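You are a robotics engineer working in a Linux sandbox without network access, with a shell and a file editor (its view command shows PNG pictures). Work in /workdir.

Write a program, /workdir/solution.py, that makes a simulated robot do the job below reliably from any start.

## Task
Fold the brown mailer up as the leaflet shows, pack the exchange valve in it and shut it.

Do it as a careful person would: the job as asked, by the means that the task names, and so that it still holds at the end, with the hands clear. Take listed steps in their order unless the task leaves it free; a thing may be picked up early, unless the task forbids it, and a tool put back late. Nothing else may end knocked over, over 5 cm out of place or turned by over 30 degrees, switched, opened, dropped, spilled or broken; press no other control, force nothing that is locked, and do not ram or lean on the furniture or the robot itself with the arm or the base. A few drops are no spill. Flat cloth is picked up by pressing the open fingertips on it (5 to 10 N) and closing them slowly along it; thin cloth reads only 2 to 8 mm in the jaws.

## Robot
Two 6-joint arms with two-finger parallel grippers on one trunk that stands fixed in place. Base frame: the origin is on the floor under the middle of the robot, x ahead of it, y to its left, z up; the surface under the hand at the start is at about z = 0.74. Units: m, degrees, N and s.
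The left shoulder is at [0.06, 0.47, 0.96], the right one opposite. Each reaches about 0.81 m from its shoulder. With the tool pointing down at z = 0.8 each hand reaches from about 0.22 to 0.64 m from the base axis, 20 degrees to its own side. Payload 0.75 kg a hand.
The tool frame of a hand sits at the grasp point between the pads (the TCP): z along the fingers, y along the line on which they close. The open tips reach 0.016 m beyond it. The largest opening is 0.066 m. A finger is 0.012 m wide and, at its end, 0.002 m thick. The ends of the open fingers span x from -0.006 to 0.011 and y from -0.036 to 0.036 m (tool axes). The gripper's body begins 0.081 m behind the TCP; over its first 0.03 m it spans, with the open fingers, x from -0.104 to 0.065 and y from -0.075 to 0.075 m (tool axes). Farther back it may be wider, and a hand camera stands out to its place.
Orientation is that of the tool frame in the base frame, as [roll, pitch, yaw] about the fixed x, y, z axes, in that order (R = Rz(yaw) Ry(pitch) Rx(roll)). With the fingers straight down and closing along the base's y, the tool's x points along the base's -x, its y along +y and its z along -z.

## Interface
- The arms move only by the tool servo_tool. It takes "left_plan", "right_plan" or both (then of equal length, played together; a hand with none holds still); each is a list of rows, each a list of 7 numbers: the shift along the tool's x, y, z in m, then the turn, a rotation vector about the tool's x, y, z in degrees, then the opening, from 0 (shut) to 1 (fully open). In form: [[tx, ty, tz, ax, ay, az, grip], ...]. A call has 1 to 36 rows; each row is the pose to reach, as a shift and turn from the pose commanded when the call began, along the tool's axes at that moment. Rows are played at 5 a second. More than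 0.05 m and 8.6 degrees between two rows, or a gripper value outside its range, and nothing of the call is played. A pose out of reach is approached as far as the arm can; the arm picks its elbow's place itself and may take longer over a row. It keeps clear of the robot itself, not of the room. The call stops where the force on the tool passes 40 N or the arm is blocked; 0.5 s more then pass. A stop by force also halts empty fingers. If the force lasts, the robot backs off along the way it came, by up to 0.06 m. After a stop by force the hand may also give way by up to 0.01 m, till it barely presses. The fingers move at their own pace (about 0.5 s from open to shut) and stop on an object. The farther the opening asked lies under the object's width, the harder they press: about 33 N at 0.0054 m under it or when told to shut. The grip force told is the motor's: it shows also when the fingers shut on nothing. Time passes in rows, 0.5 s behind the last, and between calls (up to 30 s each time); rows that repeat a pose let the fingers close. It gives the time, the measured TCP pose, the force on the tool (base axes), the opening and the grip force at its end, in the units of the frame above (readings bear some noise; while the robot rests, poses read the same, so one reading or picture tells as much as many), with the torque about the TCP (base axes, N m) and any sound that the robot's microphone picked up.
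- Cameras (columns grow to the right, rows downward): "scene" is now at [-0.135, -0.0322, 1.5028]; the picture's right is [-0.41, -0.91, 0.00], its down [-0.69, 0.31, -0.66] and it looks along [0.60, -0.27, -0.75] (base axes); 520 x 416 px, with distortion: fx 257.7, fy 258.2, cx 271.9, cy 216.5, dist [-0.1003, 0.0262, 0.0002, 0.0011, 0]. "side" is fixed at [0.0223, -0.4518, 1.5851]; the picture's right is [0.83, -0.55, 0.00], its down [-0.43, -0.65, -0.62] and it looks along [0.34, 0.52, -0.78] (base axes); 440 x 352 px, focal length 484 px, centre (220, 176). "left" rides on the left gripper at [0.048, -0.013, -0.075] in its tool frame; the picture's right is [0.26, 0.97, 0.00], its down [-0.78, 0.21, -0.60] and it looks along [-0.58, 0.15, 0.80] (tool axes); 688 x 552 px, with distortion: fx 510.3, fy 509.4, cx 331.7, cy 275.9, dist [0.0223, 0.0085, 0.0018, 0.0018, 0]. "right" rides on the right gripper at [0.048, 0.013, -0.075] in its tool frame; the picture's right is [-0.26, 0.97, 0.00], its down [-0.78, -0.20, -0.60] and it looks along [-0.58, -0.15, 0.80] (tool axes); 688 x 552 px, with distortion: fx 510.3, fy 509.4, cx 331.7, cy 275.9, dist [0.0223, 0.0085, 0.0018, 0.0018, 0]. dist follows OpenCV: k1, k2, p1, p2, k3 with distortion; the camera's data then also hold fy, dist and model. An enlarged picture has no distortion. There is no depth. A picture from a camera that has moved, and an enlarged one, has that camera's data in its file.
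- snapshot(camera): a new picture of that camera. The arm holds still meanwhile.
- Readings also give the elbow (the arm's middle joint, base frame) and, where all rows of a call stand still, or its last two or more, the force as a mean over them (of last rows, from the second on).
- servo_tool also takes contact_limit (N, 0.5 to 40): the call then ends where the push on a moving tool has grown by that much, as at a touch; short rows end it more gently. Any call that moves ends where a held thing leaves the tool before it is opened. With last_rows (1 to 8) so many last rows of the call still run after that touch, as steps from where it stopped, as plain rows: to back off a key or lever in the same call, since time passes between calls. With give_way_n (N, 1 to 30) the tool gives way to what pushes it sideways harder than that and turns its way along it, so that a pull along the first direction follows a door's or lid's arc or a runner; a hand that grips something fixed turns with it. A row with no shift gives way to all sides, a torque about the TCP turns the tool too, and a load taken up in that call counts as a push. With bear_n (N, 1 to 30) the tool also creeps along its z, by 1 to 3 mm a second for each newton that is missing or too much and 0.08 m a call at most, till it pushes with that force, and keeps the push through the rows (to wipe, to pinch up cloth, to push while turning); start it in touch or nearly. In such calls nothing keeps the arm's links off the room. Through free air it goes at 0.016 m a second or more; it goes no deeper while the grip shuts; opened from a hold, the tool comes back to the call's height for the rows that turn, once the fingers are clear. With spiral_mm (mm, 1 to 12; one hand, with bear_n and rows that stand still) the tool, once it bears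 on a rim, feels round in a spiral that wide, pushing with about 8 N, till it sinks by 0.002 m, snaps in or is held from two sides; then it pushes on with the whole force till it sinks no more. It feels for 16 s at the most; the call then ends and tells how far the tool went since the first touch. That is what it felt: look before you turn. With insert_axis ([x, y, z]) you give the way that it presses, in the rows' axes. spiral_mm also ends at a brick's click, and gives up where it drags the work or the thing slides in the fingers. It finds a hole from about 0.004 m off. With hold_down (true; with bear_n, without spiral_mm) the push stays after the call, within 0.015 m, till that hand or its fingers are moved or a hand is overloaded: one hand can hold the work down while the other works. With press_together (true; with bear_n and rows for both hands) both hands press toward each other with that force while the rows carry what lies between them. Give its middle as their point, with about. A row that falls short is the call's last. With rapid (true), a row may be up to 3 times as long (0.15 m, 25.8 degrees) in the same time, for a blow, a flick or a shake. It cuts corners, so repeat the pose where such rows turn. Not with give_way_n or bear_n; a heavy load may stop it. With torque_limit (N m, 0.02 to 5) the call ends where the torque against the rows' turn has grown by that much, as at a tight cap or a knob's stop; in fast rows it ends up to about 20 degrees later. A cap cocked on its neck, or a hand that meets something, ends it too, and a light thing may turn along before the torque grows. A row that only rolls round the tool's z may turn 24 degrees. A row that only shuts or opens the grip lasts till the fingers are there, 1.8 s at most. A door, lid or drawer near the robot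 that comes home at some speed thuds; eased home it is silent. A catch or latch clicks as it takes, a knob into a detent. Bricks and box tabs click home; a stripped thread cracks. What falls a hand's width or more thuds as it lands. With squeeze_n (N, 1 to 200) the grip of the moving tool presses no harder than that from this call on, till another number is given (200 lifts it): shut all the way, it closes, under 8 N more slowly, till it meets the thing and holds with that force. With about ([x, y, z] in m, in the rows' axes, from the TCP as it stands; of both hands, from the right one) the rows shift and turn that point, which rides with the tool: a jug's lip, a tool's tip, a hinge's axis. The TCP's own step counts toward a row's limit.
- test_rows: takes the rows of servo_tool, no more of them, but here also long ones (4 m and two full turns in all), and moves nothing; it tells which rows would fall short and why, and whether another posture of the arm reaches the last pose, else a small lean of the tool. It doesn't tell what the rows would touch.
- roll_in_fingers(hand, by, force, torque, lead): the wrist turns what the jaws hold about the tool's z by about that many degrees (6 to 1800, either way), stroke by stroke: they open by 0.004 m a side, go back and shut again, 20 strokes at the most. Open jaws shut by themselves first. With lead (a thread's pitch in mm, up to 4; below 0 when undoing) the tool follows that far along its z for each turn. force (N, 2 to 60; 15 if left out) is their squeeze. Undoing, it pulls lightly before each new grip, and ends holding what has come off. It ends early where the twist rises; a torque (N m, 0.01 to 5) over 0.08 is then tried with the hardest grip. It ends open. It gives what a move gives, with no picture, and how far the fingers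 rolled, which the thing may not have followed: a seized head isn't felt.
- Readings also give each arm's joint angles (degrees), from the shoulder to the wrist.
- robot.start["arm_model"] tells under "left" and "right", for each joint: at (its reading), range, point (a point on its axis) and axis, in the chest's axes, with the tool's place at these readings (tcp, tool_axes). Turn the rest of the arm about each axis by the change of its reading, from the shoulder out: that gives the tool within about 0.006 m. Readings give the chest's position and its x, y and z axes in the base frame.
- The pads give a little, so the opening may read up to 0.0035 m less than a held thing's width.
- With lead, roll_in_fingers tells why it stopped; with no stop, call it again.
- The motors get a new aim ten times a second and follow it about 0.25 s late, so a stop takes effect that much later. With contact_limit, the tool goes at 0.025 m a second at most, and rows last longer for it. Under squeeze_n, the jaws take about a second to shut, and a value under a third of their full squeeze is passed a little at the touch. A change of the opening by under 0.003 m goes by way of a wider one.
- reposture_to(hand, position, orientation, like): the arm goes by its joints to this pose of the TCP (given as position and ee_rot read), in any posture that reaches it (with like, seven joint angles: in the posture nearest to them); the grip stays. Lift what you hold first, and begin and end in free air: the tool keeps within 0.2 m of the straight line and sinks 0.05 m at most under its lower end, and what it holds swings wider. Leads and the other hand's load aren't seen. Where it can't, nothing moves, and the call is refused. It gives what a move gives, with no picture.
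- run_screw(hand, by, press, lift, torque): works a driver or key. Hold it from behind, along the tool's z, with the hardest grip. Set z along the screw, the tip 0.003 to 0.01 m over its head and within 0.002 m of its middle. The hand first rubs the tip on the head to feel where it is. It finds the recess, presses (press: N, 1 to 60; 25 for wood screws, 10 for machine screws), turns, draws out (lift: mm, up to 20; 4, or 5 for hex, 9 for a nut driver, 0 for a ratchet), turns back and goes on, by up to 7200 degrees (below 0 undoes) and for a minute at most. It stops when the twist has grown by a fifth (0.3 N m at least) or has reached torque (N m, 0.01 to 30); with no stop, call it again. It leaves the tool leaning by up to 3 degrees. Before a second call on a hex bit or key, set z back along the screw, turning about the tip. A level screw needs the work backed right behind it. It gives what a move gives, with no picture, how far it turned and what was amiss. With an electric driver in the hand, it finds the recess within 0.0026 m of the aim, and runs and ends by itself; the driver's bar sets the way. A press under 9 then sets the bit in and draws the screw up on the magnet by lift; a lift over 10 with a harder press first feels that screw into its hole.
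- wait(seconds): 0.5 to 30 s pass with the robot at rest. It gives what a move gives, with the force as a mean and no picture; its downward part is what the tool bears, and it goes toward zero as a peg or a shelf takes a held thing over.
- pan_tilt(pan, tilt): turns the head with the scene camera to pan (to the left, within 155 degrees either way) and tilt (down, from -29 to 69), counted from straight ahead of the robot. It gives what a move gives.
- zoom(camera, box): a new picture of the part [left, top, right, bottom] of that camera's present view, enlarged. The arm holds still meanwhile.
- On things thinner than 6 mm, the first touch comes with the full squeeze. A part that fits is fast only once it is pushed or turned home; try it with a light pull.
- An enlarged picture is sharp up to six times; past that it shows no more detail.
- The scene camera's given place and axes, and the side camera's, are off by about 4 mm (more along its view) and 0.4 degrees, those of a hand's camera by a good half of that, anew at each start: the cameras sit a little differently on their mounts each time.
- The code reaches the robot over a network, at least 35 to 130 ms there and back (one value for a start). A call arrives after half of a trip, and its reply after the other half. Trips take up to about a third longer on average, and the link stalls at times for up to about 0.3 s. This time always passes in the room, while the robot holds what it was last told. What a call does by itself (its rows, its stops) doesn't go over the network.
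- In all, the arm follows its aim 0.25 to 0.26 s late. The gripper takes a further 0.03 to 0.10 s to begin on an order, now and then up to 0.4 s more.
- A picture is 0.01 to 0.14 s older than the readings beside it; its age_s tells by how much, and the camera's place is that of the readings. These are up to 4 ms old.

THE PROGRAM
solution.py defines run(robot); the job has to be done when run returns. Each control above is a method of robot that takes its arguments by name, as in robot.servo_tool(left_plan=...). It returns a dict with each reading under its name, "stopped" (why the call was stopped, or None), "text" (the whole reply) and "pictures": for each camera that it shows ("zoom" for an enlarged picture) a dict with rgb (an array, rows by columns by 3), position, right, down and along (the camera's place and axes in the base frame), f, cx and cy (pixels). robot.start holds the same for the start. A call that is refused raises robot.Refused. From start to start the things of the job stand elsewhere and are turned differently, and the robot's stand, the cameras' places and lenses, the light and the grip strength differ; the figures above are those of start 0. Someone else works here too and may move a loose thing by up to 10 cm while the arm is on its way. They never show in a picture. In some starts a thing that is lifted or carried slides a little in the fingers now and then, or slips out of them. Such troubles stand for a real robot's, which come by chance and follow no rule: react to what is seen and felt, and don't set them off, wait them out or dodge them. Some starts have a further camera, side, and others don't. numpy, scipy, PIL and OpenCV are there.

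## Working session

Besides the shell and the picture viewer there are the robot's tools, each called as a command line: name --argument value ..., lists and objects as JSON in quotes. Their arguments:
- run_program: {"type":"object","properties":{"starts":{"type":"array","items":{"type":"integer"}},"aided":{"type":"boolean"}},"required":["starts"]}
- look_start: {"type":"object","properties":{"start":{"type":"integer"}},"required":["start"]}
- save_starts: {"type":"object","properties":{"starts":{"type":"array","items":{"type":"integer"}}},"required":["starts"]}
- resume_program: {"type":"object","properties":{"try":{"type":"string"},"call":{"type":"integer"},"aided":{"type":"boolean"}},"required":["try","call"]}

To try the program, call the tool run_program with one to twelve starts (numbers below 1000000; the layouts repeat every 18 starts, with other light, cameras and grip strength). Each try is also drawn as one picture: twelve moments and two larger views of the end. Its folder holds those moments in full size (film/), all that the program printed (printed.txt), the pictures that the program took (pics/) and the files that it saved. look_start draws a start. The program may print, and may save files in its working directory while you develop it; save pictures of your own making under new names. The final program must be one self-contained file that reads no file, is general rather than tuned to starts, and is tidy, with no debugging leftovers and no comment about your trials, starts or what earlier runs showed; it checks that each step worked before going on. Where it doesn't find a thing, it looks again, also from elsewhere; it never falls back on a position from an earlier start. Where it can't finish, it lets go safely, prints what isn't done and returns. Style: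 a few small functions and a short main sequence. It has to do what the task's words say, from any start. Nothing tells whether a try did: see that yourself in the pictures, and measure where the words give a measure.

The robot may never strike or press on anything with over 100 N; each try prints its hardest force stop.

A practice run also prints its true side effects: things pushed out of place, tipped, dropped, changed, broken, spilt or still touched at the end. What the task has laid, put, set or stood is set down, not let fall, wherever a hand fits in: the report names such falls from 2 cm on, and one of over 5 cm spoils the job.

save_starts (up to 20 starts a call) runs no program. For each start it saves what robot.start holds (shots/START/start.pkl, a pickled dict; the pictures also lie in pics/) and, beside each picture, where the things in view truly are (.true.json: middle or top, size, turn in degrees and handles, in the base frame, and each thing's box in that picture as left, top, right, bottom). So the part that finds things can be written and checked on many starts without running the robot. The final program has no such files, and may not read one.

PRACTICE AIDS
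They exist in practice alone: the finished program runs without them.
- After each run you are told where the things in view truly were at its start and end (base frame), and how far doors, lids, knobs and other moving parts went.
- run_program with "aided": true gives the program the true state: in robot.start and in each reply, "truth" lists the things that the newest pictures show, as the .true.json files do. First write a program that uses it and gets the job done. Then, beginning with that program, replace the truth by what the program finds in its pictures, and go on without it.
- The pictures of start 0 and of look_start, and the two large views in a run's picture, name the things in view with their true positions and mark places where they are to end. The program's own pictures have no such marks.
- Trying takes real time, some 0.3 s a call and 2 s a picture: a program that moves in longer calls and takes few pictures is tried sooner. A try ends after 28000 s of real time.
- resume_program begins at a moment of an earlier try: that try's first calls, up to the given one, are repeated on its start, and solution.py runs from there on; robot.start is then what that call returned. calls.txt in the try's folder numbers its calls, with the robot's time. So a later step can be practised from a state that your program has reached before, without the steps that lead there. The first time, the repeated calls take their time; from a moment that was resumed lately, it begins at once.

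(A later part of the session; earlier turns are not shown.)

run_program --starts '[1,3,7,8,10,13]' --aided true

```text
start 1: the program ran to its end; ended at 1145 s after 388 calls; force stops 1, the hardest at 40 N; side effects: none; picture: runs/068_start1/film.png
truly, at the start (base frame, m): brown mailer middle [0.265, 0.113, 0.741], turned -101.0 degrees; exchange valve middle [0.387, -0.107, 0.763], turned -39.0 degrees; brown mailer inside top [0.269, 0.112, 0.743], turned -101.0 degrees; brown mailer left inner wall middle [0.303, 0.3, 0.741], turned to 0.0 degrees (shut 90.0, open 0.0); brown mailer left wall top middle [0.297, 0.269, 0.741], turned to 0.0 degrees (shut 90.0, open 0.0); brown mailer left back ear middle [0.374, 0.214, 0.741], turned to 0.0 degrees (shut 90.0, open 0.0); brown mailer left outer wall middle [0.29, 0.238, 0.741], turned to -0.0 degrees (shut 90.0, open 0.0); brown mailer left lid wing middle [0.459, 0.184, 0.741], turned to 0.0 degrees (shut 90.0, open 0.0); brown mailer left front ear middle [0.204, 0.248, 0.741], turned to -0.0 degrees (shut 90.0, open 0.0); brown mailer back wall middle [0.352, 0.095, 0.741], turned to -0.0 degrees (shut 90.0, open 0.0); brown mailer lid middle [0.436, 0.078, 0.741], turned to -0.0 degrees (shut 90.0, open 0.0); brown mailer right wall top middle [0.234, -0.044, 0.741], turned to 0.0 degrees (shut 90.0, open 0.0); brown mailer right back ear middle [0.326, -0.023, 0.741], turned to 0.0 degrees (shut 90.0, open 0.0); brown mailer right inner wall middle [0.227, -0.075, 0.741], turned to 0.0 degrees (shut 90.0, open 0.0); brown mailer right outer wall middle [0.24, -0.012, 0.741], turned to -0.0 degrees (shut 90.0, open 0.0); brown mailer front wall middle [0.179, 0.13, 0.741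], turned to 0.0 degrees (shut 90.0, open 0.0)
truly, at the end (base frame, m): brown mailer middle [0.426, 0.013, 0.741], turned -103.0 degrees; exchange valve middle [0.428, 0.012, 0.766], turned -101.0 degrees; brown mailer inside top [0.43, 0.012, 0.743], turned -103.0 degrees; brown mailer left lid wing middle [0.444, 0.097, 0.818], turned to 91.7 degrees (shut 90.0, open 0.0); brown mailer left wall top middle [0.447, 0.105, 0.8], turned to 89.3 degrees (shut 90.0, open 0.0); brown mailer right lid wing middle [0.406, -0.072, 0.818], turned to 91.0 degrees (shut 90.0, open 0.0); brown mailer right wall top middle [0.405, -0.08, 0.8], turned to 86.1 degrees (shut 90.0, open 0.0); brown mailer left front ear middle [0.416, 0.112, 0.769], turned to 89.5 degrees (shut 90.0, open 0.0); brown mailer left outer wall middle [0.448, 0.109, 0.771], turned to 89.5 degrees (shut 90.0, open 0.0); brown mailer left inner wall middle [0.446, 0.102, 0.771], turned to 90.0 degrees (shut 90.0, open 0.0); brown mailer right outer wall middle [0.405, -0.084, 0.771], turned to 89.5 degrees (shut 90.0, open 0.0); brown mailer right back ear middle [0.437, -0.087, 0.769], turned to 89.5 degrees (shut 90.0, open 0.0); brown mailer right inner wall middle [0.406, -0.077, 0.771], turned to 93.2 degrees (shut 90.0, open 0.0); brown mailer left back ear middle [0.479, 0.098, 0.769], turned to 89.5 degrees (shut 90.0, open 0.0); brown mailer right front ear middle [0.374, -0.073, 0.769], turned to 89.5 degrees (shut 90.0, open 0.0); brown mailer tuck flap middle [0.371, 0.025, 0.858], turned to 62.4 degrees (shut 90.0, open 0.0)
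truly, parts that move: brown mailer left inner wall turns from 90 (shut) to 0 (open) degrees: 0 at the start, 0 to 109.3 on the way, 90 at the end; brown mailer left wall top turns from 90 (shut) to 0 (open) degrees: 0 at the start, -0.1 to 96.7 on the way, 89.3 at the end; brown mailer left back ear turns from 90 (shut) to 0 (open) degrees: 0 at the start, -61.1 to 134.1 on the way, 89.5 at the end; brown mailer left outer wall turns from 90 (shut) to 0 (open) degrees: -0 at the start, -0.1 to 90.5 on the way, 89.5 at the end; brown mailer left lid wing turns from 90 (shut) to 0 (open) degrees: 0 at the start, -16.7 to 155.5 on the way, 91.7 at the end; brown mailer left front ear turns from 90 (shut) to 0 (open) degrees: -0 at the start, -27.8 to 142.7 on the way, 89.5 at the end; brown mailer back wall turns from 90 (shut) to 0 (open) degrees: -0 at the start, -0 to 156.9 on the way, 91.1 at the end; brown mailer lid turns from 90 (shut) to 0 (open) degrees: -0 at the start, -5.9 to 85.6 on the way, 81.2 at the end
fold the back wall up: the left hand has missed its grip
fold the back wall up: the left hand has missed its grip
roll the left side into its slots: the left hand has missed its grip
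roll the right side into its slots: a move was stopped (stopped in row 6 (right hand): the force on the tool passed its limit at 40 N (the readings are from after the stop); the commanded pose is now the measured one)
ALL DONE

start 3: the program ran to its end; ended at 342 s after 146 calls; force stops 0; side effects: none; picture: runs/068_start3/film.png
truly, at the start (base frame, m): brown mailer middle [0.3, 0.086, 0.741], turned -120.0 degrees; exchange valve middle [0.3, -0.204, 0.763], turned -70.0 degrees; brown mailer inside top [0.304, 0.084, 0.743], turned -120.0 degrees; brown mailer right back ear middle [0.316, -0.062, 0.741], turned to 0.0 degrees (shut 90.0, open 0.0); brown mailer right lid wing middle [0.399, -0.095, 0.741], turned to 0.0 degrees (shut 90.0, open 0.0); brown mailer right inner wall middle [0.205, -0.08, 0.741], turned to 0.0 degrees (shut 90.0, open 0.0); brown mailer right wall top middle [0.221, -0.053, 0.741], turned to 0.0 degrees (shut 90.0, open 0.0); brown mailer right outer wall middle [0.237, -0.024, 0.741], turned to -0.0 degrees (shut 90.0, open 0.0); brown mailer lid middle [0.452, 0.0, 0.741], turned to -0.0 degrees (shut 90.0, open 0.0); brown mailer back wall middle [0.377, 0.043, 0.741], turned to -0.0 degrees (shut 90.0, open 0.0); brown mailer tuck flap middle [0.524, -0.041, 0.741], turned to -0.0 degrees (shut 90.0, open 0.0); brown mailer left front ear middle [0.285, 0.234, 0.741], turned to -0.0 degrees (shut 90.0, open 0.0); brown mailer left outer wall middle [0.363, 0.197, 0.741], turned to -0.0 degrees (shut 90.0, open 0.0); brown mailer left wall top middle [0.379, 0.225, 0.741], turned to 0.0 degrees (shut 90.0, open 0.0); brown mailer front wall middle [0.224, 0.13, 0.741], turned to 0.0 degrees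 (shut 90.0, open 0.0); brown mailer left inner wall middle [0.395, 0.253, 0.741], turned to 0.0 degrees (shut 90.0, open 0.0)
truly, at the end (base frame, m): brown mailer middle [0.303, -0.004, 0.742], turned -96.0 degrees; exchange valve middle [0.573, -0.291, 0.763], turned -90.0 degrees; brown mailer inside top [0.307, -0.004, 0.743], turned -96.0 degrees; brown mailer left inner wall middle [0.322, 0.187, 0.742], turned to 0.1 degrees (shut 90.0, open 0.0); brown mailer right inner wall middle [0.283, -0.194, 0.742], turned to -0.0 degrees (shut 90.0, open 0.0); brown mailer left wall top middle [0.319, 0.155, 0.742], turned to -0.1 degrees (shut 90.0, open 0.0); brown mailer right wall top middle [0.286, -0.163, 0.742], turned to -0.0 degrees (shut 90.0, open 0.0); brown mailer left outer wall middle [0.316, 0.123, 0.742], turned to 0.1 degrees (shut 90.0, open 0.0); brown mailer right outer wall middle [0.29, -0.13, 0.742], turned to 0.1 degrees (shut 90.0, open 0.0); brown mailer left front ear middle [0.229, 0.126, 0.742], turned to 0.1 degrees (shut 90.0, open 0.0); brown mailer right front ear middle [0.204, -0.115, 0.742], turned to 0.0 degrees (shut 90.0, open 0.0); brown mailer left back ear middle [0.401, 0.108, 0.742], turned to 0.2 degrees (shut 90.0, open 0.0); brown mailer right back ear middle [0.377, -0.133, 0.742], turned to 0.2 degrees (shut 90.0, open 0.0); brown mailer left lid wing middle [0.488, 0.083, 0.753], turned to 33.7 degrees (shut 90.0, open 0.0); brown mailer right lid wing middle [0.466, -0.129, 0.742], turned to 0.1 degrees (shut 90.0, open 0.0); brown mailer front wall middle [0.215, 0.005, 0.742], turned to 0.2 degrees (shut 90.0, open 0.0)
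truly, parts that move: brown mailer right back ear turns from 90 (shut) to 0 (open) degrees: 0 at the start, -0.1 to 0.3 on the way, 0.2 at the end; brown mailer right lid wing turns from 90 (shut) to 0 (open) degrees: 0 at the start, 0 to 0.1 on the way, 0.1 at the end; brown mailer right inner wall turns from 90 (shut) to 0 (open) degrees: 0 at the start, 0 to 0 on the way, -0 at the end; brown mailer right wall top turns from 90 (shut) to 0 (open) degrees: 0 at the start, 0 to 0 on the way, -0 at the end; brown mailer right outer wall turns from 90 (shut) to 0 (open) degrees: -0 at the start, -0 to 0.2 on the way, 0.1 at the end; brown mailer lid turns from 90 (shut) to 0 (open) degrees: -0 at the start, -0 to -0 on the way, -0 at the end; brown mailer back wall turns from 90 (shut) to 0 (open) degrees: -0 at the start, -0 to -0 on the way, -0 at the end; brown mailer tuck flap turns from 90 (shut) to 0 (open) degrees: -0 at the start, -0 to 0.1 on the way, 0.1 at the end
fold the back wall up: the left hand has missed its grip
fold the back wall up: the left hand has missed its grip
fold the back wall up: the left hand has missed its grip
fold the back wall up: the left hand has missed its grip
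Not finished: could not fold the back wall up

start 7: the program ran to its end; ended at 321 s after 138 calls; force stops 0; side effects: none; picture: runs/068_start7/film.png
truly, at the start (base frame, m): brown mailer middle [0.283, 0.228, 0.741], turned -122.0 degrees; exchange valve middle [0.423, -0.093, 0.763], turned 27.0 degrees; brown mailer inside top [0.287, 0.226, 0.743], turned -122.0 degrees; brown mailer right back ear middle [0.293, 0.079, 0.741], turned to 0.0 degrees (shut 90.0, open 0.0); brown mailer right lid wing middle [0.375, 0.043, 0.741], turned to 0.0 degrees (shut 90.0, open 0.0); brown mailer left front ear middle [0.274, 0.376, 0.741], turned to -0.0 degrees (shut 90.0, open 0.0); brown mailer left outer wall middle [0.351, 0.336, 0.741], turned to -0.0 degrees (shut 90.0, open 0.0); brown mailer left wall top middle [0.368, 0.363, 0.741], turned to 0.0 degrees (shut 90.0, open 0.0); brown mailer right inner wall middle [0.182, 0.065, 0.741], turned to 0.0 degrees (shut 90.0, open 0.0); brown mailer right wall top middle [0.198, 0.092, 0.741], turned to 0.0 degrees (shut 90.0, open 0.0); brown mailer left inner wall middle [0.385, 0.39, 0.741], turned to 0.0 degrees (shut 90.0, open 0.0); brown mailer right outer wall middle [0.216, 0.12, 0.741], turned to -0.0 degrees (shut 90.0, open 0.0); brown mailer front wall middle [0.209, 0.274, 0.741], turned to 0.0 degrees (shut 90.0, open 0.0); brown mailer left back ear middle [0.421, 0.284, 0.741], turned to 0.0 degrees (shut 90.0, open 0.0); brown mailer back wall middle [0.358, 0.181, 0.741], turned to -0.0 degrees (shut 90.0, open 0.0); brown mailer lid middle [0.431, 0.135, 0.741], turned to -0.0 degrees (shut 90.0, open 0.0)
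truly, at the end (base frame, m): brown mailer middle [0.307, -0.003, 0.742], turned -91.0 degrees; exchange valve middle [0.579, -0.301, 0.765], turned 90.0 degrees; brown mailer inside top [0.311, -0.003, 0.743], turned -91.0 degrees; brown mailer left inner wall middle [0.309, 0.189, 0.742], turned to 0.1 degrees (shut 90.0, open 0.0); brown mailer right inner wall middle [0.304, -0.195, 0.742], turned to 0.0 degrees (shut 90.0, open 0.0); brown mailer left wall top middle [0.309, 0.157, 0.742], turned to -0.1 degrees (shut 90.0, open 0.0); brown mailer right wall top middle [0.304, -0.163, 0.742], turned to 0.0 degrees (shut 90.0, open 0.0); brown mailer left outer wall middle [0.308, 0.125, 0.742], turned to 0.0 degrees (shut 90.0, open 0.0); brown mailer right outer wall middle [0.305, -0.13, 0.742], turned to 0.0 degrees (shut 90.0, open 0.0); brown mailer left front ear middle [0.222, 0.119, 0.742], turned to 0.0 degrees (shut 90.0, open 0.0); brown mailer right front ear middle [0.218, -0.123, 0.742], turned to 0.2 degrees (shut 90.0, open 0.0); brown mailer left back ear middle [0.395, 0.117, 0.742], turned to 0.1 degrees (shut 90.0, open 0.0); brown mailer right back ear middle [0.392, -0.125, 0.742], turned to 0.1 degrees (shut 90.0, open 0.0); brown mailer left lid wing middle [0.484, 0.099, 0.754], turned to 35.2 degrees (shut 90.0, open 0.0); brown mailer right lid wing middle [0.481, -0.114, 0.742], turned to 0.1 degrees (shut 90.0, open 0.0); brown mailer front wall middle [0.219, -0.002, 0.742], turned to 0.1 degrees (shut 90.0, open 0.0)
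truly, parts that move: brown mailer right back ear turns from 90 (shut) to 0 (open) degrees: 0 at the start, -0.1 to 0.1 on the way, 0.1 at the end; brown mailer right lid wing turns from 90 (shut) to 0 (open) degrees: 0 at the start, 0 to 0.1 on the way, 0.1 at the end; brown mailer left front ear turns from 90 (shut) to 0 (open) degrees: -0 at the start, -0 to -0 on the way, 0 at the end; brown mailer left outer wall turns from 90 (shut) to 0 (open) degrees: -0 at the start, -0 to -0 on the way, 0 at the end; brown mailer left wall top turns from 90 (shut) to 0 (open) degrees: 0 at the start, -0.1 to 0 on the way, -0.1 at the end; brown mailer right inner wall turns from 90 (shut) to 0 (open) degrees: 0 at the start, 0 to 0 on the way, 0 at the end; brown mailer right wall top turns from 90 (shut) to 0 (open) degrees: 0 at the start, 0 to 0 on the way, 0 at the end; brown mailer left inner wall turns from 90 (shut) to 0 (open) degrees: 0 at the start, 0 to 0.2 on the way, 0.1 at the end
set the valve aside: the right hand has missed its grip
fold the back wall up: the left hand has missed its grip
fold the back wall up: the left hand has missed its grip
fold the back wall up: the left hand has missed its grip
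fold the back wall up: the left hand has missed its grip
Not finished: could not fold the back wall up

start 8: the program ran to its end; ended at 369 s after 157 calls; force stops 0; side effects: none; picture: runs/068_start8/film.png
truly, at the start (base frame, m): brown mailer middle [0.372, 0.148, 0.741], turned -87.0 degrees; exchange valve middle [0.345, -0.143, 0.763], turned 45.0 degrees; brown mailer inside top [0.376, 0.149, 0.743], turned -87.0 degrees; brown mailer right inner wall middle [0.383, -0.043, 0.741], turned to 0.0 degrees (shut 90.0, open 0.0); brown mailer right wall top middle [0.381, -0.011, 0.741], turned to 0.0 degrees (shut 90.0, open 0.0); brown mailer right outer wall middle [0.379, 0.021, 0.741], turned to -0.0 degrees (shut 90.0, open 0.0); brown mailer right front ear middle [0.293, 0.022, 0.741], turned to -0.0 degrees (shut 90.0, open 0.0); brown mailer left outer wall middle [0.364, 0.276, 0.741], turned to -0.0 degrees (shut 90.0, open 0.0); brown mailer left wall top middle [0.362, 0.308, 0.741], turned to 0.0 degrees (shut 90.0, open 0.0); brown mailer left front ear middle [0.278, 0.264, 0.741], turned to -0.0 degrees (shut 90.0, open 0.0); brown mailer left back ear middle [0.451, 0.274, 0.741], turned to 0.0 degrees (shut 90.0, open 0.0); brown mailer front wall middle [0.284, 0.143, 0.741], turned to 0.0 degrees (shut 90.0, open 0.0); brown mailer back wall middle [0.46, 0.154, 0.741], turned to -0.0 degrees (shut 90.0, open 0.0); brown mailer right back ear middle [0.466, 0.033, 0.741], turned to 0.0 degrees (shut 90.0, open 0.0); brown mailer left inner wall middle [0.36, 0.34, 0.741], turned to 0.0 degrees (shut 90.0, open 0.0); brown mailer left lid wing middle [0.541, 0.267, 0.741], turned to 0.0 degrees (shut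 90.0, open 0.0)
truly, at the end (base frame, m): brown mailer middle [0.306, -0.002, 0.742], turned -96.0 degrees; exchange valve middle [0.578, -0.292, 0.763], turned 90.0 degrees; brown mailer inside top [0.31, -0.003, 0.743], turned -96.0 degrees; brown mailer left inner wall middle [0.326, 0.188, 0.742], turned to 0.1 degrees (shut 90.0, open 0.0); brown mailer right inner wall middle [0.287, -0.193, 0.742], turned to -0.1 degrees (shut 90.0, open 0.0); brown mailer left wall top middle [0.323, 0.157, 0.742], turned to -0.1 degrees (shut 90.0, open 0.0); brown mailer right wall top middle [0.29, -0.161, 0.742], turned to 0.1 degrees (shut 90.0, open 0.0); brown mailer left outer wall middle [0.319, 0.124, 0.742], turned to 0.1 degrees (shut 90.0, open 0.0); brown mailer right outer wall middle [0.293, -0.129, 0.742], turned to 0.0 degrees (shut 90.0, open 0.0); brown mailer left front ear middle [0.233, 0.127, 0.742], turned to 0.2 degrees (shut 90.0, open 0.0); brown mailer right front ear middle [0.208, -0.114, 0.742], turned to 0.0 degrees (shut 90.0, open 0.0); brown mailer right back ear middle [0.38, -0.132, 0.742], turned to 0.3 degrees (shut 90.0, open 0.0); brown mailer left back ear middle [0.405, 0.109, 0.742], turned to 0.2 degrees (shut 90.0, open 0.0); brown mailer left lid wing middle [0.492, 0.084, 0.753], turned to 32.3 degrees (shut 90.0, open 0.0); brown mailer right lid wing middle [0.47, -0.128, 0.742], turned to 0.3 degrees (shut 90.0, open 0.0); brown mailer front wall middle [0.219, 0.007, 0.742], turned to 0.3 degrees (shut 90.0, open 0.0)
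truly, parts that move: brown mailer right inner wall turns from 90 (shut) to 0 (open) degrees: 0 at the start, -0.1 to 0.1 on the way, -0.1 at the end; brown mailer right wall top turns from 90 (shut) to 0 (open) degrees: 0 at the start, -0.1 to 0.1 on the way, 0.1 at the end; brown mailer right outer wall turns from 90 (shut) to 0 (open) degrees: -0 at the start, -0 to 0.2 on the way, 0 at the end; brown mailer right front ear turns from 90 (shut) to 0 (open) degrees: -0 at the start, -0 to -0 on the way, 0 at the end; brown mailer left outer wall turns from 90 (shut) to 0 (open) degrees: -0 at the start, -0 to 0.5 on the way, 0.1 at the end; brown mailer left wall top turns from 90 (shut) to 0 (open) degrees: 0 at the start, -0.1 to 0.2 on the way, -0.1 at the end; brown mailer left front ear turns from 90 (shut) to 0 (open) degrees: -0 at the start, -0 to 0.2 on the way, 0.2 at the end; brown mailer left back ear turns from 90 (shut) to 0 (open) degrees: 0 at the start, 0 to 0.2 on the way, 0.2 at the end
set the valve aside: a hand has lost its hold
fold the back wall up: the left hand has missed its grip
fold the back wall up: the left hand has missed its grip
fold the back wall up: the left hand has missed its grip
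fold the back wall up: the left hand has missed its grip
Not finished: could not fold the back wall up

start 10: the program ran to its end; ended at 373 s after 155 calls; force stops 0; side effects: none; picture: runs/068_start10/film.png
truly, at the start (base frame, m): brown mailer middle [0.323, -0.024, 0.741], turned -101.0 degrees; exchange valve middle [0.445, -0.252, 0.763], turned 21.0 degrees; brown mailer inside top [0.327, -0.025, 0.743], turned -101.0 degrees; brown mailer left outer wall middle [0.348, 0.101, 0.741], turned to -0.0 degrees (shut 90.0, open 0.0); brown mailer left wall top middle [0.354, 0.132, 0.741], turned to 0.0 degrees (shut 90.0, open 0.0); brown mailer left front ear middle [0.262, 0.111, 0.741], turned to -0.0 degrees (shut 90.0, open 0.0); brown mailer left inner wall middle [0.361, 0.164, 0.741], turned to 0.0 degrees (shut 90.0, open 0.0); brown mailer left back ear middle [0.432, 0.077, 0.741], turned to 0.0 degrees (shut 90.0, open 0.0); brown mailer front wall middle [0.237, -0.007, 0.741], turned to 0.0 degrees (shut 90.0, open 0.0); brown mailer back wall middle [0.409, -0.042, 0.741], turned to -0.0 degrees (shut 90.0, open 0.0); brown mailer right inner wall middle [0.285, -0.212, 0.741], turned to 0.0 degrees (shut 90.0, open 0.0); brown mailer left lid wing middle [0.516, 0.047, 0.741], turned to 0.0 degrees (shut 90.0, open 0.0); brown mailer right lid wing middle [0.474, -0.165, 0.741], turned to 0.0 degrees (shut 90.0, open 0.0); brown mailer right back ear middle [0.384, -0.16, 0.741], turned to 0.0 degrees (shut 90.0, open 0.0); brown mailer right wall top middle [0.291, -0.181, 0.741], turned to 0.0 degrees (shut 90.0, open 0.0); brown mailer lid middle [0.494, -0.059, 0.741], turned to -0.0 degrees (shut 90.0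, open 0.0)
truly, at the end (base frame, m): brown mailer middle [0.301, -0.009, 0.742], turned -96.0 degrees; exchange valve middle [0.572, -0.294, 0.763], turned 89.0 degrees; brown mailer inside top [0.305, -0.01, 0.743], turned -96.0 degrees; brown mailer left inner wall middle [0.321, 0.181, 0.742], turned to 0.1 degrees (shut 90.0, open 0.0); brown mailer right inner wall middle [0.281, -0.2, 0.742], turned to -0.0 degrees (shut 90.0, open 0.0); brown mailer left wall top middle [0.317, 0.15, 0.742], turned to -0.1 degrees (shut 90.0, open 0.0); brown mailer right wall top middle [0.284, -0.168, 0.742], turned to 0.0 degrees (shut 90.0, open 0.0); brown mailer left outer wall middle [0.314, 0.117, 0.742], turned to 0.1 degrees (shut 90.0, open 0.0); brown mailer right outer wall middle [0.288, -0.136, 0.742], turned to 0.1 degrees (shut 90.0, open 0.0); brown mailer left front ear middle [0.227, 0.12, 0.742], turned to 0.1 degrees (shut 90.0, open 0.0); brown mailer right front ear middle [0.202, -0.121, 0.742], turned to 0.0 degrees (shut 90.0, open 0.0); brown mailer left back ear middle [0.4, 0.102, 0.742], turned to 0.1 degrees (shut 90.0, open 0.0); brown mailer right back ear middle [0.375, -0.139, 0.742], turned to 0.2 degrees (shut 90.0, open 0.0); brown mailer left lid wing middle [0.486, 0.077, 0.753], turned to 33.8 degrees (shut 90.0, open 0.0); brown mailer right lid wing middle [0.464, -0.135, 0.742], turned to 0.1 degrees (shut 90.0, open 0.0); brown mailer front wall middle [0.214, 0.0, 0.742], turned to 0.2 degrees (shut 90.0, open 0.0)
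truly, parts that move: brown mailer left outer wall turns from 90 (shut) to 0 (open) degrees: -0 at the start, -0 to 0.3 on the way, 0.1 at the end; brown mailer left wall top turns from 90 (shut) to 0 (open) degrees: 0 at the start, -0.1 to 0.1 on the way, -0.1 at the end; brown mailer left front ear turns from 90 (shut) to 0 (open) degrees: -0 at the start, -0 to 0.1 on the way, 0.1 at the end; brown mailer left inner wall turns from 90 (shut) to 0 (open) degrees: 0 at the start, 0 to 0.1 on the way, 0.1 at the end; brown mailer left back ear turns from 90 (shut) to 0 (open) degrees: 0 at the start, 0 to 0.1 on the way, 0.1 at the end; brown mailer front wall turns from 90 (shut) to 0 (open) degrees: 0 at the start, 0 to 0.2 on the way, 0.2 at the end; brown mailer back wall turns from 90 (shut) to 0 (open) degrees: -0 at the start, -0.1 to -0 on the way, 0 at the end; brown mailer right inner wall turns from 90 (shut) to 0 (open) degrees: 0 at the start, 0 to 0 on the way, -0 at the end
fold the back wall up: the left hand has missed its grip
fold the back wall up: the left hand has missed its grip
fold the back wall up: the left hand has missed its grip
fold the back wall up: the left hand has missed its grip
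Not finished: could not fold the back wall up

start 13: the program ran to its end; ended at 1120 s after 364 calls; force stops 1, the hardest at 41 N; side effects: none; picture: runs/068_start13/film.png
truly, at the start (base frame, m): brown mailer middle [0.303, 0.164, 0.741], turned -111.0 degrees; exchange valve middle [0.426, -0.125, 0.763], turned -109.0 degrees; brown mailer inside top [0.307, 0.162, 0.743], turned -111.0 degrees; brown mailer right back ear middle [0.34, 0.019, 0.741], turned to 0.0 degrees (shut 90.0, open 0.0); brown mailer right lid wing middle [0.428, -0.001, 0.741], turned to 0.0 degrees (shut 90.0, open 0.0); brown mailer right inner wall middle [0.234, -0.015, 0.741], turned to 0.0 degrees (shut 90.0, open 0.0); brown mailer right wall top middle [0.245, 0.015, 0.741], turned to 0.0 degrees (shut 90.0, open 0.0); brown mailer right outer wall middle [0.257, 0.045, 0.741], turned to -0.0 degrees (shut 90.0, open 0.0); brown mailer back wall middle [0.385, 0.132, 0.741], turned to -0.0 degrees (shut 90.0, open 0.0); brown mailer lid middle [0.466, 0.1, 0.741], turned to -0.0 degrees (shut 90.0, open 0.0); brown mailer left wall top middle [0.361, 0.313, 0.741], turned to 0.0 degrees (shut 90.0, open 0.0); brown mailer left outer wall middle [0.35, 0.283, 0.741], turned to -0.0 degrees (shut 90.0, open 0.0); brown mailer left inner wall middle [0.373, 0.342, 0.741], turned to 0.0 degrees (shut 90.0, open 0.0); brown mailer left back ear middle [0.428, 0.245, 0.741], turned to 0.0 degrees (shut 90.0, open 0.0); brown mailer right front ear middle [0.179, 0.082, 0.741], turned to -0.0 degrees (shut 90.0, open 0.0); brown mailer left front ear middle [0.266, 0.308, 0.741], turned to -0.0 degrees (shut 90.0, open 0.0)
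truly, at the end (base frame, m): brown mailer middle [0.421, 0.006, 0.741], turned -99.0 degrees; exchange valve middle [0.425, 0.006, 0.766], turned -98.0 degrees; brown mailer inside top [0.425, 0.005, 0.743], turned -99.0 degrees; brown mailer left lid wing middle [0.434, 0.091, 0.823], turned to 93.4 degrees (shut 90.0, open 0.0); brown mailer right lid wing middle [0.408, -0.079, 0.823], turned to 91.8 degrees (shut 90.0, open 0.0); brown mailer left wall top middle [0.435, 0.1, 0.799], turned to 91.4 degrees (shut 90.0, open 0.0); brown mailer right wall top middle [0.407, -0.088, 0.8], turned to 88.9 degrees (shut 90.0, open 0.0); brown mailer left front ear middle [0.403, 0.105, 0.769], turned to 89.5 degrees (shut 90.0, open 0.0); brown mailer left outer wall middle [0.436, 0.103, 0.771], turned to 89.5 degrees (shut 90.0, open 0.0); brown mailer left inner wall middle [0.435, 0.096, 0.771], turned to 87.9 degrees (shut 90.0, open 0.0); brown mailer right outer wall middle [0.406, -0.091, 0.771], turned to 89.5 degrees (shut 90.0, open 0.0); brown mailer right inner wall middle [0.407, -0.084, 0.771], turned to 90.3 degrees (shut 90.0, open 0.0); brown mailer right back ear middle [0.438, -0.093, 0.769], turned to 89.5 degrees (shut 90.0, open 0.0); brown mailer right front ear middle [0.375, -0.083, 0.769], turned to 89.5 degrees (shut 90.0, open 0.0); brown mailer left back ear middle [0.467, 0.095, 0.769], turned to 89.5 degrees (shut 90.0, open 0.0); brown mailer tuck flap middle [0.369, 0.014, 0.869], turned to 56.9 degrees (shut 90.0, open 0.0)
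truly, parts that move: brown mailer right back ear turns from 90 (shut) to 0 (open) degrees: 0 at the start, -57.1 to 136.9 on the way, 89.5 at the end; brown mailer right lid wing turns from 90 (shut) to 0 (open) degrees: 0 at the start, -1.5 to 155.4 on the way, 91.8 at the end; brown mailer right inner wall turns from 90 (shut) to 0 (open) degrees: 0 at the start, 0 to 99.4 on the way, 90.3 at the end; brown mailer right wall top turns from 90 (shut) to 0 (open) degrees: 0 at the start, -1.2 to 99 on the way, 88.9 at the end; brown mailer right outer wall turns from 90 (shut) to 0 (open) degrees: -0 at the start, -0.1 to 90.5 on the way, 89.5 at the end; brown mailer back wall turns from 90 (shut) to 0 (open) degrees: -0 at the start, -0 to 155.7 on the way, 91.2 at the end; brown mailer lid turns from 90 (shut) to 0 (open) degrees: -0 at the start, -4.4 to 79.2 on the way, 47.1 at the end; brown mailer left wall top turns from 90 (shut) to 0 (open) degrees: 0 at the start, -3.8 to 98.4 on the way, 91.4 at the end
roll the left side into its slots: a move was stopped (stopped in row 7 (left hand): the force on the tool passed its limit at 41 N (the readings are from after the stop); the commanded pose is now the measured one)
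fold the tuck flap and the left wing: it found no way there; nothing moved
shut the lid: row 3 steps farther than a row can; nothing moved
ALL DONE
```

```bash
cd /workdir; for s in 3 7; do echo == $s; grep -v calibr runs/068_start$s/log.txt | sed -n '4,26p' | cut -c1-150; done; echo == 1; sed -n '9,200p' runs/068_start1/log.txt | cut -c1-175 | sed 's/ off\[[^]]*\] *$//'
```

```text
== 3
55 grip off[-0.1,0.0,-0.0]  |r err[2,-1,-1] F[1,0,1] w34.6
   [56 servo_tool exchange valve moved [0.297, -0.205, 0.763]>[0.573, -0.291, 0.763] yaw -90.0 tilt 0]
56 set off[-0.1,0.0,-0.0]  |r err[4,0,-2] F[2,-1,5] w34.6
59 LOOK [300,86,-120] q1.00 {} off[0.0,0.1,-0.0] 
done: set the valve aside
   [64 servo_tool brown mailer moved [0.3, 0.086, 0.741]>[0.305, 0.018, 0.742] yaw -95.0 tilt 0]
66 LOOK [305,17,-95] q1.00 {} off[-0.3,0.1,0.1] 
72 LOOK [304,3,-92] q1.00 {} off[0.0,0.6,-0.2] 
77 push off[-2.0,0.6,0.1]  |l err[0,1,1] F[-14,-7,8] w41.7 |r err[-1,0,-1] F[11,-4,18] w0.2
78 pried off[-2.0,0.6,0.1] Lw=7 |l err[30,-21,0] F[-1,-1,-2] w40.2 |r err[-1,-1,-1] F[8,-1,16] w0.2
81 LOOK [304,5,-92] q1.00 {} off[-0.5,-0.2,-0.0] 
86 push off[-1.5,0.7,-0.0]  |l err[2,0,0] F[-11,-3,6] w42.1 |r err[-2,0,-1] F[9,-2,17] w0.2
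87 pried off[-1.5,0.7,-0.2] Lw=66 |l err[21,-13,3] F[-3,-2,-2] w40.7 |r err[-2,1,-1] F[7,-1,17] w0.2
90 LOOK [306,7,-92] q1.00 {} off[-0.3,0.4,-0.0] Lw=34
done: lift a wing
!! fold the back wall up: the left hand has missed its grip
99 LOOK [303,5,-97] q1.00 {} off[-0.1,0.7,0.2] 
105 LOOK [306,1,-92] q1.00 {} off[-0.4,0.2,0.0] 
!! fold the back wall up: the left hand has missed its grip
114 LOOK [302,-2,-96] q1.00 {} off[-0.5,-0.1,-0.0] 
120 LOOK [306,-1,-91] q1.00 {} off[-0.4,-0.1,-0.1] 
!! fold the back wall up: the left hand has missed its grip
129 LOOK [303,-4,-96] q1.00 {} off[-0.7,0.4,0.0] 
== 7
   [55 servo_tool exchange valve moved [0.423, -0.093, 0.763]>[0.38, -0.074, 0.765] yaw 28.0 tilt 90]
!! set the valve aside: the right hand has missed its grip
60 LOOK [283,228,-122] q0.93 {} off[-0.0,0.0,-0.0] 
65 grip off[-0.0,0.0,-0.0]  |r err[0,1,-1] F[-1,0,4] w33.5
   [66 servo_tool exchange valve moved [0.382, -0.077, 0.765]>[0.579, -0.301, 0.765] yaw 90.0 tilt 90]
66 set off[-0.0,0.0,-0.0]  |r err[4,1,-2] F[2,0,4] w33.5
69 LOOK [283,228,-122] q1.00 {} off[-0.1,-0.0,-0.0] 
done: set the valve aside
   [74 servo_tool brown mailer moved [0.283, 0.228, 0.742]>[0.299, 0.022, 0.742] yaw -93.0 tilt 0]
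76 LOOK [300,21,-93] q1.00 {} off[-0.5,-0.4,-0.0] 
   [80 servo_tool brown mailer moved [0.301, 0.02, 0.742]>[0.309, 0.001, 0.741] yaw -91.0 tilt 0]
82 LOOK [309,0,-91] q1.00 {} off[-0.1,-0.1,0.0] 
87 push off[-1.1,-0.1,-0.2]  |l err[-1,0,0] F[-12,-4,6] w41.6 |r err[-1,-1,-1] F[13,-6,21] w0.0
88 pried off[-3.1,1.9,-0.4] Lw=5 |l err[29,-20,3] F[-2,-1,-2] w39.8 |r err[-1,1,0] F[10,-2,18] w0.0
91 LOOK [311,3,-91] q1.00 {} off[-0.1,-0.2,0.0] 
96 push off[-1.1,0.8,0.0]  |l err[0,0,0] F[-13,-7,6] w40.9 |r err[-1,2,0] F[10,-3,18] w0.0
97 pried off[-2.1,1.8,-0.2] Lw=69 |l err[22,-13,2] F[-3,-1,-1] w39.9 |r err[-2,2,0] F[8,-1,16] w0.0
100 LOOK [313,5,-92] q1.00 {} off[0.2,0.3,-0.0] Lw=35
done: lift a wing
!! fold the back wall up: the left hand has missed its grip
109 LOOK [311,4,-92] q1.00 {} off[-0.6,-0.6,-0.2] 
!! fold the back wall up: the left hand has missed its grip
118 LOOK [310,1,-91] q1.00 {} off[0.2,0.4,0.0] 
== 1
59 LOOK [265,113,-101] q1.00 {}
done: set the valve aside
   [64 servo_tool brown mailer moved [0.265, 0.112, 0.742]>[0.302, 0.018, 0.742] yaw -92.0 tilt 0]
66 LOOK [302,16,-92] q1.00 {}
72 LOOK [308,7,-91] q1.00 {}
77 push off[0.9,-0.8,-0.4]  |l err[2,-2,1] F[-12,-4,7] w41.4 |r err[-3,0,0] F[7,-2,18] w0.3
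78 pried off[-0.1,0.1,-0.9] Lw=7 |l err[29,-20,-1] F[1,1,-2] w40.0 |r err[-3,1,0] F[6,0,15] w0.3
81 LOOK [309,8,-91] q1.00 {}
86 push off[-0.2,0.5,-0.4]  |l err[1,-1,1] F[-14,-6,9] w41.7 |r err[-2,0,0] F[10,-3,18] w0.3
87 pried off[-1.2,0.5,-0.4] Lw=66 |l err[20,-13,0] F[-3,-1,-2] w40.2 |r err[-3,-1,0] F[9,-1,18] w0.3
90 LOOK [310,10,-91] q1.00 {} off[0.7,-0.9,-0.5] Lw=33
done: lift a wing
!! fold the back wall up: the left hand has missed its grip
99 LOOK [306,5,-96] q1.00 {}
105 LOOK [309,3,-91] q1.00 {}
!! fold the back wall up: the left hand has missed its grip
114 LOOK [306,0,-96] q1.00 {} off[0.5,-0.7,-0.3] Lw=25
120 LOOK [309,0,-91] q1.00 {}
124 pinch off[0.2,-0.4,-0.4] Lw=36 |l err[2,-2,-2] F[0,-5,1] w1.9 |r err[-2,0,0] F[6,-2,20] w0.3
125 80 off[-0.8,-0.4,0.8] back=79 lid=3 Lw=1 |l err[0,0,-2] F[3,5,-8] w1.9 |r err[-3,0,0] F[3,-2,17] w0.3
   [126 servo_tool brown mailer moved [0.309, 0.002, 0.742]>[0.404, 0.008, 0.741] yaw -92.0 tilt 0]
126 slid off[-4.5,-17.4,-3.0] back=73 lid=7 Lw=3 |l err[1,-4,-3] F[-1,-3,1] w1.9 |r err[-5,-6,0] F[0,-3,8] w0.3
129 over off[1.5,-11.4,-3.5] back=139 lid=14 Lbe=-4 Lw=-13 |l err[0,4,6] F[-3,-1,11] w2.3
131 touch off[1.6,-10.4,-3.9] back=144 lid=9 Lbe=-16 Rbe=-16 |l err[1,1,2] F[-2,-1,7] w2.3 |r err[0,-2,-1] F[2,-3,5] w0.3
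132 F6 off[1.6,-10.4,-3.9] back=147 lid=5 Lbe=-24 Lw=-15 Rbe=-24 |l err[1,0,1] F[-1,-1,5] w1.9 |r err[0,6,7] F[0,2,12] w0.3
133 F12 off[1.6,-10.4,-3.9] back=150 lid=3 Lbe=-31 Rbe=-31 |l err[1,-1,-1] F[-1,-1,4] w1.9 |r err[-1,5,5] F[0,1,16] w0.3
134 held off[1.5,-11.4,-3.9] back=157 lid=-6 Lbe=-61 Lw=-17 Rbe=-61 |r err[-1,2,-1] F[-3,4,12] w0.3
138 off off[-2.4,-9.4,-6.1] back~86 lid~0 Lbe=-33 Lw=4 Rbe=-33 |l err[1,-1,0] F[0,3,-2] w39.9
139 LOOK [412,6,-96] q0.93 {Lbe+34 Rbe+34}
VISION FAIL, truth used
done: fold the back wall up
   [142 servo_tool brown mailer moved [0.412, 0.006, 0.741]>[0.422, 0.005, 0.766] yaw -96.0 tilt 20]
142 tipped off[0.0,10.0,-0.4] tilt20 back=78 lid=-4 Lbe=-15 |l err[0,2,4] F[0,-5,3] w1.9
144 both off[-0.8,8.0,0.0] tilt14 front=16 back=71 Lbe=-12 |l err[0,2,2] F[-1,-2,3] w1.9 |r err[0,-1,0] F[2,1,2] w2.8
   [145 servo_tool brown mailer moved [0.42, 0.006, 0.758]>[0.416, 0.009, 0.742] yaw -95.0 tilt 0]
150 LOOK [413,7,-97] q0.92 {front~-48 Lbe-11 Rbe-7} off[1.6,0.5,-0.5] front~106 back~91 lid~-1 Lbe=-21 Rbe=-24
done: lift the front wall
155 over off[0.5,1.4,-0.3] front=140 Lfe=-5 Rfe=-6 |l err[3,-6,7] F[-12,-13,16] w26.0 |r err[-2,0,0] F[4,-3,19] w0.2
156 F8 off[0.5,1.4,-0.3] front=144 Lfe=-15 Rfe=-15 |l err[3,-5,5] F[-7,-10,15] w25.8 |r err[-2,0,0] F[4,-4,18] w0.2
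157 held off[0.4,2.4,-0.3] front=148 Lfe=-28 Rfe=-28 |l err[3,-3,2] F[-4,-6,12] w25.6
160 LOOK [415,8,-97] q0.89 {Lfe+13 Lbe-10 Rfe+12 Rbe-4} off[1.8,0.4,-0.4] front~88 Lfe=-13 Rfe=-13
done: fold the front wall up
164 back off[0.8,0.2,-0.4] back=88 Lbe=133 |l err[-2,2,2] F[-2,-2,2] w0.2
168 front off[0.7,1.2,-0.4] front=77 back=85 Lfe=142 Lbe=78 |l err[-1,-3,-1] F[0,2,-1] w0.2
172 LOOK [416,9,-97] q0.92 {Rfe+12} off[1.4,0.5,-0.3] Lfe=84
done: fold the left ears in
176 back off[2.4,0.6,-0.5] back=90 Rbe=137 |r err[0,2,0] F[3,-1,3] w0.2
180 front off[-3.6,10.0,1.8] front=71 back=87 Rfe=155 Rbe=81 |r err[0,0,0] F[5,-2,0] w0.2
184 LOOK [426,13,-95] q0.94 {Rbe+13} off[1.3,-0.1,-0.6] Rfe=91
done: fold the right ears in
189 squared off[0.2,0.8,-0.6] front=89 back=91 lid=2 |r err[-1,0,-1] F[6,-4,26] w0.2
192 push off[0.2,0.8,-0.6] Lo=4 Lt=2 Li=2 |l err[11,-5,3] F[-3,-1,1] w40.5 |r err[-1,0,-1] F[10,-2,27] w0.2
193 lifted o69 t7 i6 tab x128.0 z121.1 f86 b84 ears 87 86 w40.3 tips[-114,-7,112] F[-3,-2,-2]
196 LOOK [427,14,-95] q0.92 {Rbe+14} off[2.0,-0.3,-0.4] front~86 back~84 Lo=32
200 outer up o90 t8 i7 tab x80.9 z123.2 f86 b82 ears 90 90 w0.2 tips[-89,-29,105] F[-4,-2,2]
201 arc o90 t79 i30 tab x35.4 z41.4 f85 b83 ears 90 90 w0.2 tips[-81,-25,60] F[-1,-2,12]
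203 bar o90 t97 i15 tab x36.2 z36.7 f86 b86 ears 90 90 w0.2 tips[-80,-24,57] F[-4,-1,20]
206 LOOK [428,15,-95] q0.92 {Lo+5 Lt-31 Li+28 Rbe+14} off[1.6,0.1,-0.6] back~86 Lbe=83 Lo=51 Lt=55 Li=12
210 up o83 t70 i14 tab x42.2 z76.1 f85 b85 ears 88 88 w47.1 tips[-85,-33,68] F[-3,-3,1]
!! roll the left side into its slots: the left hand has missed its grip
   [214 servo_tool brown mailer moved [0.428, 0.017, 0.741]>[0.418, 0.003, 0.741] yaw -94.0 tilt 0]
216 LOOK [418,3,-94] q0.92 {Lfe-8 Lbe+15 Lt-15 Li+18 Rbe+14} off[2.1,-0.8,-0.4] Li=44
VISION FAIL, truth used
220 up o80 t67 i52 tab x46.6 z43.1 f85 b89 ears 88 89 w48.9 tips[-84,-31,44] F[-3,-3,1]
221 pinch o90 t71 i109 tab x92.2 z2.5 f85 b89 ears 90 90 w8.6 tips[-98,-31,19] F[5,3,-6]
   [222 heard: click, click]
222 slid o90 t81 i99 tab x92.2 z1.3 f85 b89 ears 90 90 w9.0 tips[-97,-32,5] F[3,2,16]
223 rocked o90 t83 i98 tab x92.2 z1.1 f85 b89 ears 90 90 w9.4 tips[-98,-32,4] F[-5,-4,5]
224 open o90 t83 i97 tab x90.9 z1.2 f85 b89 ears 90 90 w19.5 tips[-93,-32,12] F[3,3,-2]
225 pressed o90 t92 i89 tab x92.1 z0.2 f85 b89 ears 90 90 w0.1 tips[-88,-25,61] F[2,1,24]
228 LOOK [418,4,-94] q0.92 {Lfe-9 Lbe+8 Lt+14} off[1.5,-1.0,-0.5] front~85 back~89 Lfe=90 Lbe=90 Lo=90 Lt=91 Li=89
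done: roll the left side into its slots
233 squared off[2.4,0.1,-0.5] front=91 |l err[2,-1,-1] F[-4,-3,24] w0.1
236 push off[2.4,0.1,-0.5]  |l err[2,-1,-1] F[-8,-3,24] w0.1 |r err[0,1,1] F[14,-5,9] w40.2
237 lifted o0 t-2 i0 tab x222.3 z0.3 f91 b90 ears 91 80 w39.7 tips[111,-9,110] F[2,-1,1] off[1.3,2.0,0.6] UNSEEN
240 LOOK [421,5,-94] q0.93 {Lfe-9 Lbe+7 Lt+14 Rfe-10 Rt+8 Ri-10} off[1.7,-0.4,-0.3] Rt=-2 Ri=18
245 squared off[6.8,-1.0,-4.4] Lw=-3 |l err[-3,9,0] F[0,4,19] w0.1
248 push off[6.8,-1.0,-4.4]  |l err[-2,8,0] F[-6,4,21] w0.1 |r err[-16,-10,1] F[1,-3,1] w39.8
249 lifted o63 t6 i30 tab x117.1 z118.1 f91 b88 ears 91 87 w40.2 tips[113,-5,111] F[3,-1,1]
252 LOOK [419,0,-98] q0.92 {Lfe-9 Lbe+7 Lt+15 Lw+4 Rbe+13 Rt+7 Ri-10} off[1.8,-0.0,-0.3] back~88 Ro=29 Rt=1 Ri=20
256 outer up o88 t6 i30 tab x67.7 z115.6 f91 b88 ears 91 89 w0.2 tips[79,-28,102] F[3,-2,1]
257 arc o90 t61 i55 tab x38.7 z37.0 f91 b88 ears 91 90 w0.2 tips[77,-31,60] F[1,-4,12]
259 bar o89 t98 i39 tab x51.4 z16.4 f91 b88 ears 91 89 w0.2 tips[77,-30,55] F[1,1,18]
262 LOOK [420,-2,-97] q0.92 {Lfe-9 Lbe+7 Lt+15 Rbe+6 Rt+16 Ri-19} off[2.0,0.0,-0.2] Rbe=85 Ro=50 Rt=57 Ri=39
266 up o89 t57 i39 tab x34.7 z57.7 f91 b88 ears 91 89 w49.4 tips[76,-31,67] F[4,-4,17]
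   [267 stop: stopped in row 6 (right hand): the force on the tool passed its limit at 40 N (the readings are from after the]
!! roll the right side into its slots: a move was stopped (stopped in row 6 (right hand): the force on the tool passed its limit at 40 N (the readings are from after the stop)
272 LOOK [425,9,-99] q0.90 {front~+4 Lfe-9 Lbe+8 Lt+15 Rfe+6 Rbe+19 Rt-22 Ri+22} off[1.4,1.8,-0.3] Ro=52
VISION FAIL, truth used
276 up o76 t64 i53 tab x49.4 z47.7 f91 b88 ears 92 88 w49.7 tips[84,-30,46] F[4,-3,2]
277 pinch o90 t71 i109 tab x92.2 z2.5 f91 b87 ears 90 90 w9.0 tips[94,-32,19] F[-10,4,0]
   [278 heard: click, click]
278 slid o90 t81 i99 tab x92.2 z1.3 f91 b87 ears 90 90 w9.0 tips[94,-32,16] F[0,-1,24]
279 rocked o90 t81 i99 tab x92.2 z1.2 f91 b87 ears 90 90 w9.1 tips[95,-31,15] F[7,-3,16]
280 open o90 t82 i98 tab x91.0 z1.3 f91 b87 ears 90 90 w20.5 tips[96,-32,11] F[-4,3,-2]
281 pressed o90 t86 i93 tab x91.0 z0.8 f91 b87 ears 90 90 w0.2 tips[89,-26,62] F[1,0,24]
284 LOOK [425,7,-99] q0.95 {front~+4 Rbe+6 Rt+6 Ri-5} off[2.1,1.6,-0.6] Rfe~90 Rbe=90 Ro=90 Rt=86 Ri=93
done: roll the right side into its slots
290 LOOK [415,11,-94] q0.95 {front~+4 Rbe+5 Rt+8}
296 LOOK [413,12,-94] q0.95 {front~+4 Rt+9}
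302 LOOK [411,12,-92] q0.95 {front~+4 Rt+9}
306 grip off[1.9,1.9,-0.4]  |r err[1,1,-2] F[2,-2,3] w35.1
   [308 servo_tool exchange valve moved [0.571, -0.294, 0.774]>[0.377, -0.264, 0.778] yaw -92.0 tilt 0]
309 LOOK [411,12,-92] q0.95 {front+4 Rt+9}
   [310 servo_tool exchange valve moved [0.376, -0.264, 0.778]>[0.414, 0.013, 0.766] yaw -93.0 tilt 0]
310 set off[1.9,0.7,-0.4]  |r err[1,0,-1] F[6,-5,3] w35.1
312 LOOK [410,12,-92] q0.92 {front~+6 Rt+9}
valve in box [-1, 8, 0]
done: pack the valve
319 LOOK [410,12,-92] q0.92 {front~+6 Rt+9}
325 LOOK [410,12,-91] q0.92 {front~+6 Rt+9}
331 LOOK [410,12,-91] q0.92 {front~+6 Rt+9}
334 flap held off[1.7,1.5,-1.0] lid=-1 flap=2 |r err[-1,0,0] F[3,-3,8] w1.8
335 100 off[1.7,1.5,0.0] flap=100 |r err[0,2,0] F[3,-2,8] w1.8
339 wing held off[1.7,2.5,-1.0] flap=54 Lw=-2 |l err[3,1,0] F[-2,-1,1] w2.0 |r err[1,1,-1] F[-1,1,1] w1.8
340 105 off[2.7,1.5,0.0] Lw=104 |l err[0,0,-2] F[-3,-1,1] w2.0 |r err[1,1,0] F[-1,-1,-1] w1.8
343 155 off[2.8,0.5,0.0] Lw=155 |l err[0,0,-1] F[-2,-5,1] w18.1 |r err[2,1,0] F[1,0,1] w1.8
344 155 off[2.8,0.5,0.0]  |l err[1,0,-2] F[-2,-3,2] w18.1 |r err[2,1,-1] F[3,1,2] w1.8
347 LOOK [409,10,-91] q0.95 {front~+6 flap-5 Rt+10} off[2.4,2.0,-0.6] Lw=92
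done: fold the tuck flap and the left wing
350 flap held off[2.4,2.0,-0.5] flap=51 |l err[-1,1,1] F[-3,-2,9] w1.8
352 wing held off[2.4,2.0,-0.9] Rw=4 |l err[-1,2,1] F[-3,-3,10] w1.8 |r err[0,2,1] F[0,0,0] w2.0
353 105 off[2.4,2.0,-0.5] Rw=104 |l err[-1,3,1] F[-2,-1,10] w1.8 |r err[1,2,1] F[4,-1,2] w2.0
356 155 off[2.4,2.0,-1.5] back=86 Rw=153 |l err[0,4,1] F[-5,-1,9] w1.8 |r err[5,5,0] F[4,-2,1] w17.6
357 155 off[2.4,1.0,-1.5]  |l err[0,3,1] F[-4,-2,9] w1.8 |r err[2,4,0] F[3,-1,1] w17.9
360 LOOK [408,10,-92] q0.95 {front~+6 flap-5 Rt+10} off[1.4,1.5,-0.5] Rw=91
done: fold the tuck flap and the right wing
363 ready off[1.5,0.5,-0.7]  |l err[1,0,1] F[5,5,1] w0.0 |r err[3,4,2] F[-3,7,-3] w0.0
364 r5 off[1.5,0.5,-0.7] back=90 lid=13 flap=85 |l err[-1,-2,1] F[5,3,4] w0.0 |r err[1,1,2] F[-3,5,-3] w0.0
365 r10 off[1.5,0.5,-0.7] lid=30 flap=97 |l err[-1,-1,1] F[3,0,5] w0.0 |r err[1,0,2] F[-3,5,-2] w0.0
366 r15 off[1.4,4.5,0.3] lid=48 flap=103 |l err[-1,-2,-3] F[0,-3,5] w0.0 |r err[1,0,2] F[-2,3,-2] w0.0
367 r20 off[1.4,4.5,0.3] lid=65 flap=106 |l err[-1,-1,-1] F[0,-4,3] w0.0 |r err[0,0,3] F[-1,4,-3] w0.0
368 r25 off[1.3,5.5,0.3] lid=68 |l err[0,4,4] F[-1,-1,6] w0.0 |r err[1,0,3] F[0,5,-2] w0.0
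369 in off[1.3,5.5,0.3] lid=67 |l err[-1,4,4] F[0,-3,8] w0.0
370 let off[1.3,5.5,0.3] front=85 lid=38 flap=63 |l err[-1,0,-3] F[4,2,-2] w0.0
371 pressed off[1.3,5.5,0.3] lid=30 flap=64 |l err[-2,-2,-6] F[0,0,2] w0.0
373 LOOK [412,10,-91] q0.75 {front~+6 back~+14 lid~-21 flap-14 Rt+10} off[-0.4,1.6,-0.3] flap=60
376 ready off[-0.3,-1.4,-1.9]  |l err[1,-1,7] F[3,2,1] w0.0 |r err[1,3,2] F[-4,7,-2] w0.0
377 r5 off[-0.3,-1.4,-1.9] lid=32 |l err[-2,-4,-10] F[5,3,-1] w0.0 |r err[1,3,2] F[-3,7,-3] w0.0
378 r10 off[-0.3,-1.4,-1.9] lid=48 |l err[-3,2,-6] F[5,4,-1] w0.0 |r err[1,3,2] F[-3,6,-4] w0.0
379 r15 off[-0.3,-1.4,-1.9] lid=64 |l err[-6,9,-4] F[1,1,3] w0.0 |r err[1,2,2] F[-4,7,-2] w0.0
380 r20 off[-0.3,-2.4,-1.9] lid=82 flap=57 |l err[-8,13,2] F[1,2,4] w0.0 |r err[0,1,3] F[0,4,-1] w0.0
381 r25 off[-0.3,-2.4,-1.9] lid=85 flap=36 |l err[-5,17,12] F[-2,0,11] w0.0 |r err[0,1,3] F[-1,5,-2] w0.0
382 in off[-0.3,-2.4,-1.9] flap=33 |l err[-6,17,11] F[0,2,11] w0.0
383 let off[-0.3,-3.4,-2.9] lid=80 flap=54 |l err[-2,-3,-1] F[3,2,-1] w0.0
   [384 servo_tool brown mailer moved [0.407, 0.01, 0.741]>[0.425, 0.013, 0.741] yaw -103.0 tilt 0]
   [384 servo_tool exchange valve moved [0.411, 0.01, 0.766]>[0.427, 0.012, 0.766] yaw -101.0 tilt 0]
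384 pressed off[-3.6,14.6,-11.9] front=91 flap=80 Lt=89 |l err[5,-11,-1] F[-2,-6,7] w0.0
386 LOOK [426,13,-103] q0.81 {lid~+4 flap+51 Lt+4 Rt+9} off[1.8,0.2,-0.9] flap=62 Li=90
VISION FAIL, truth used
done: shut the lid
388 LOOK [426,13,-103] q0.77 {lid~+4}
!! ALL DONE
```

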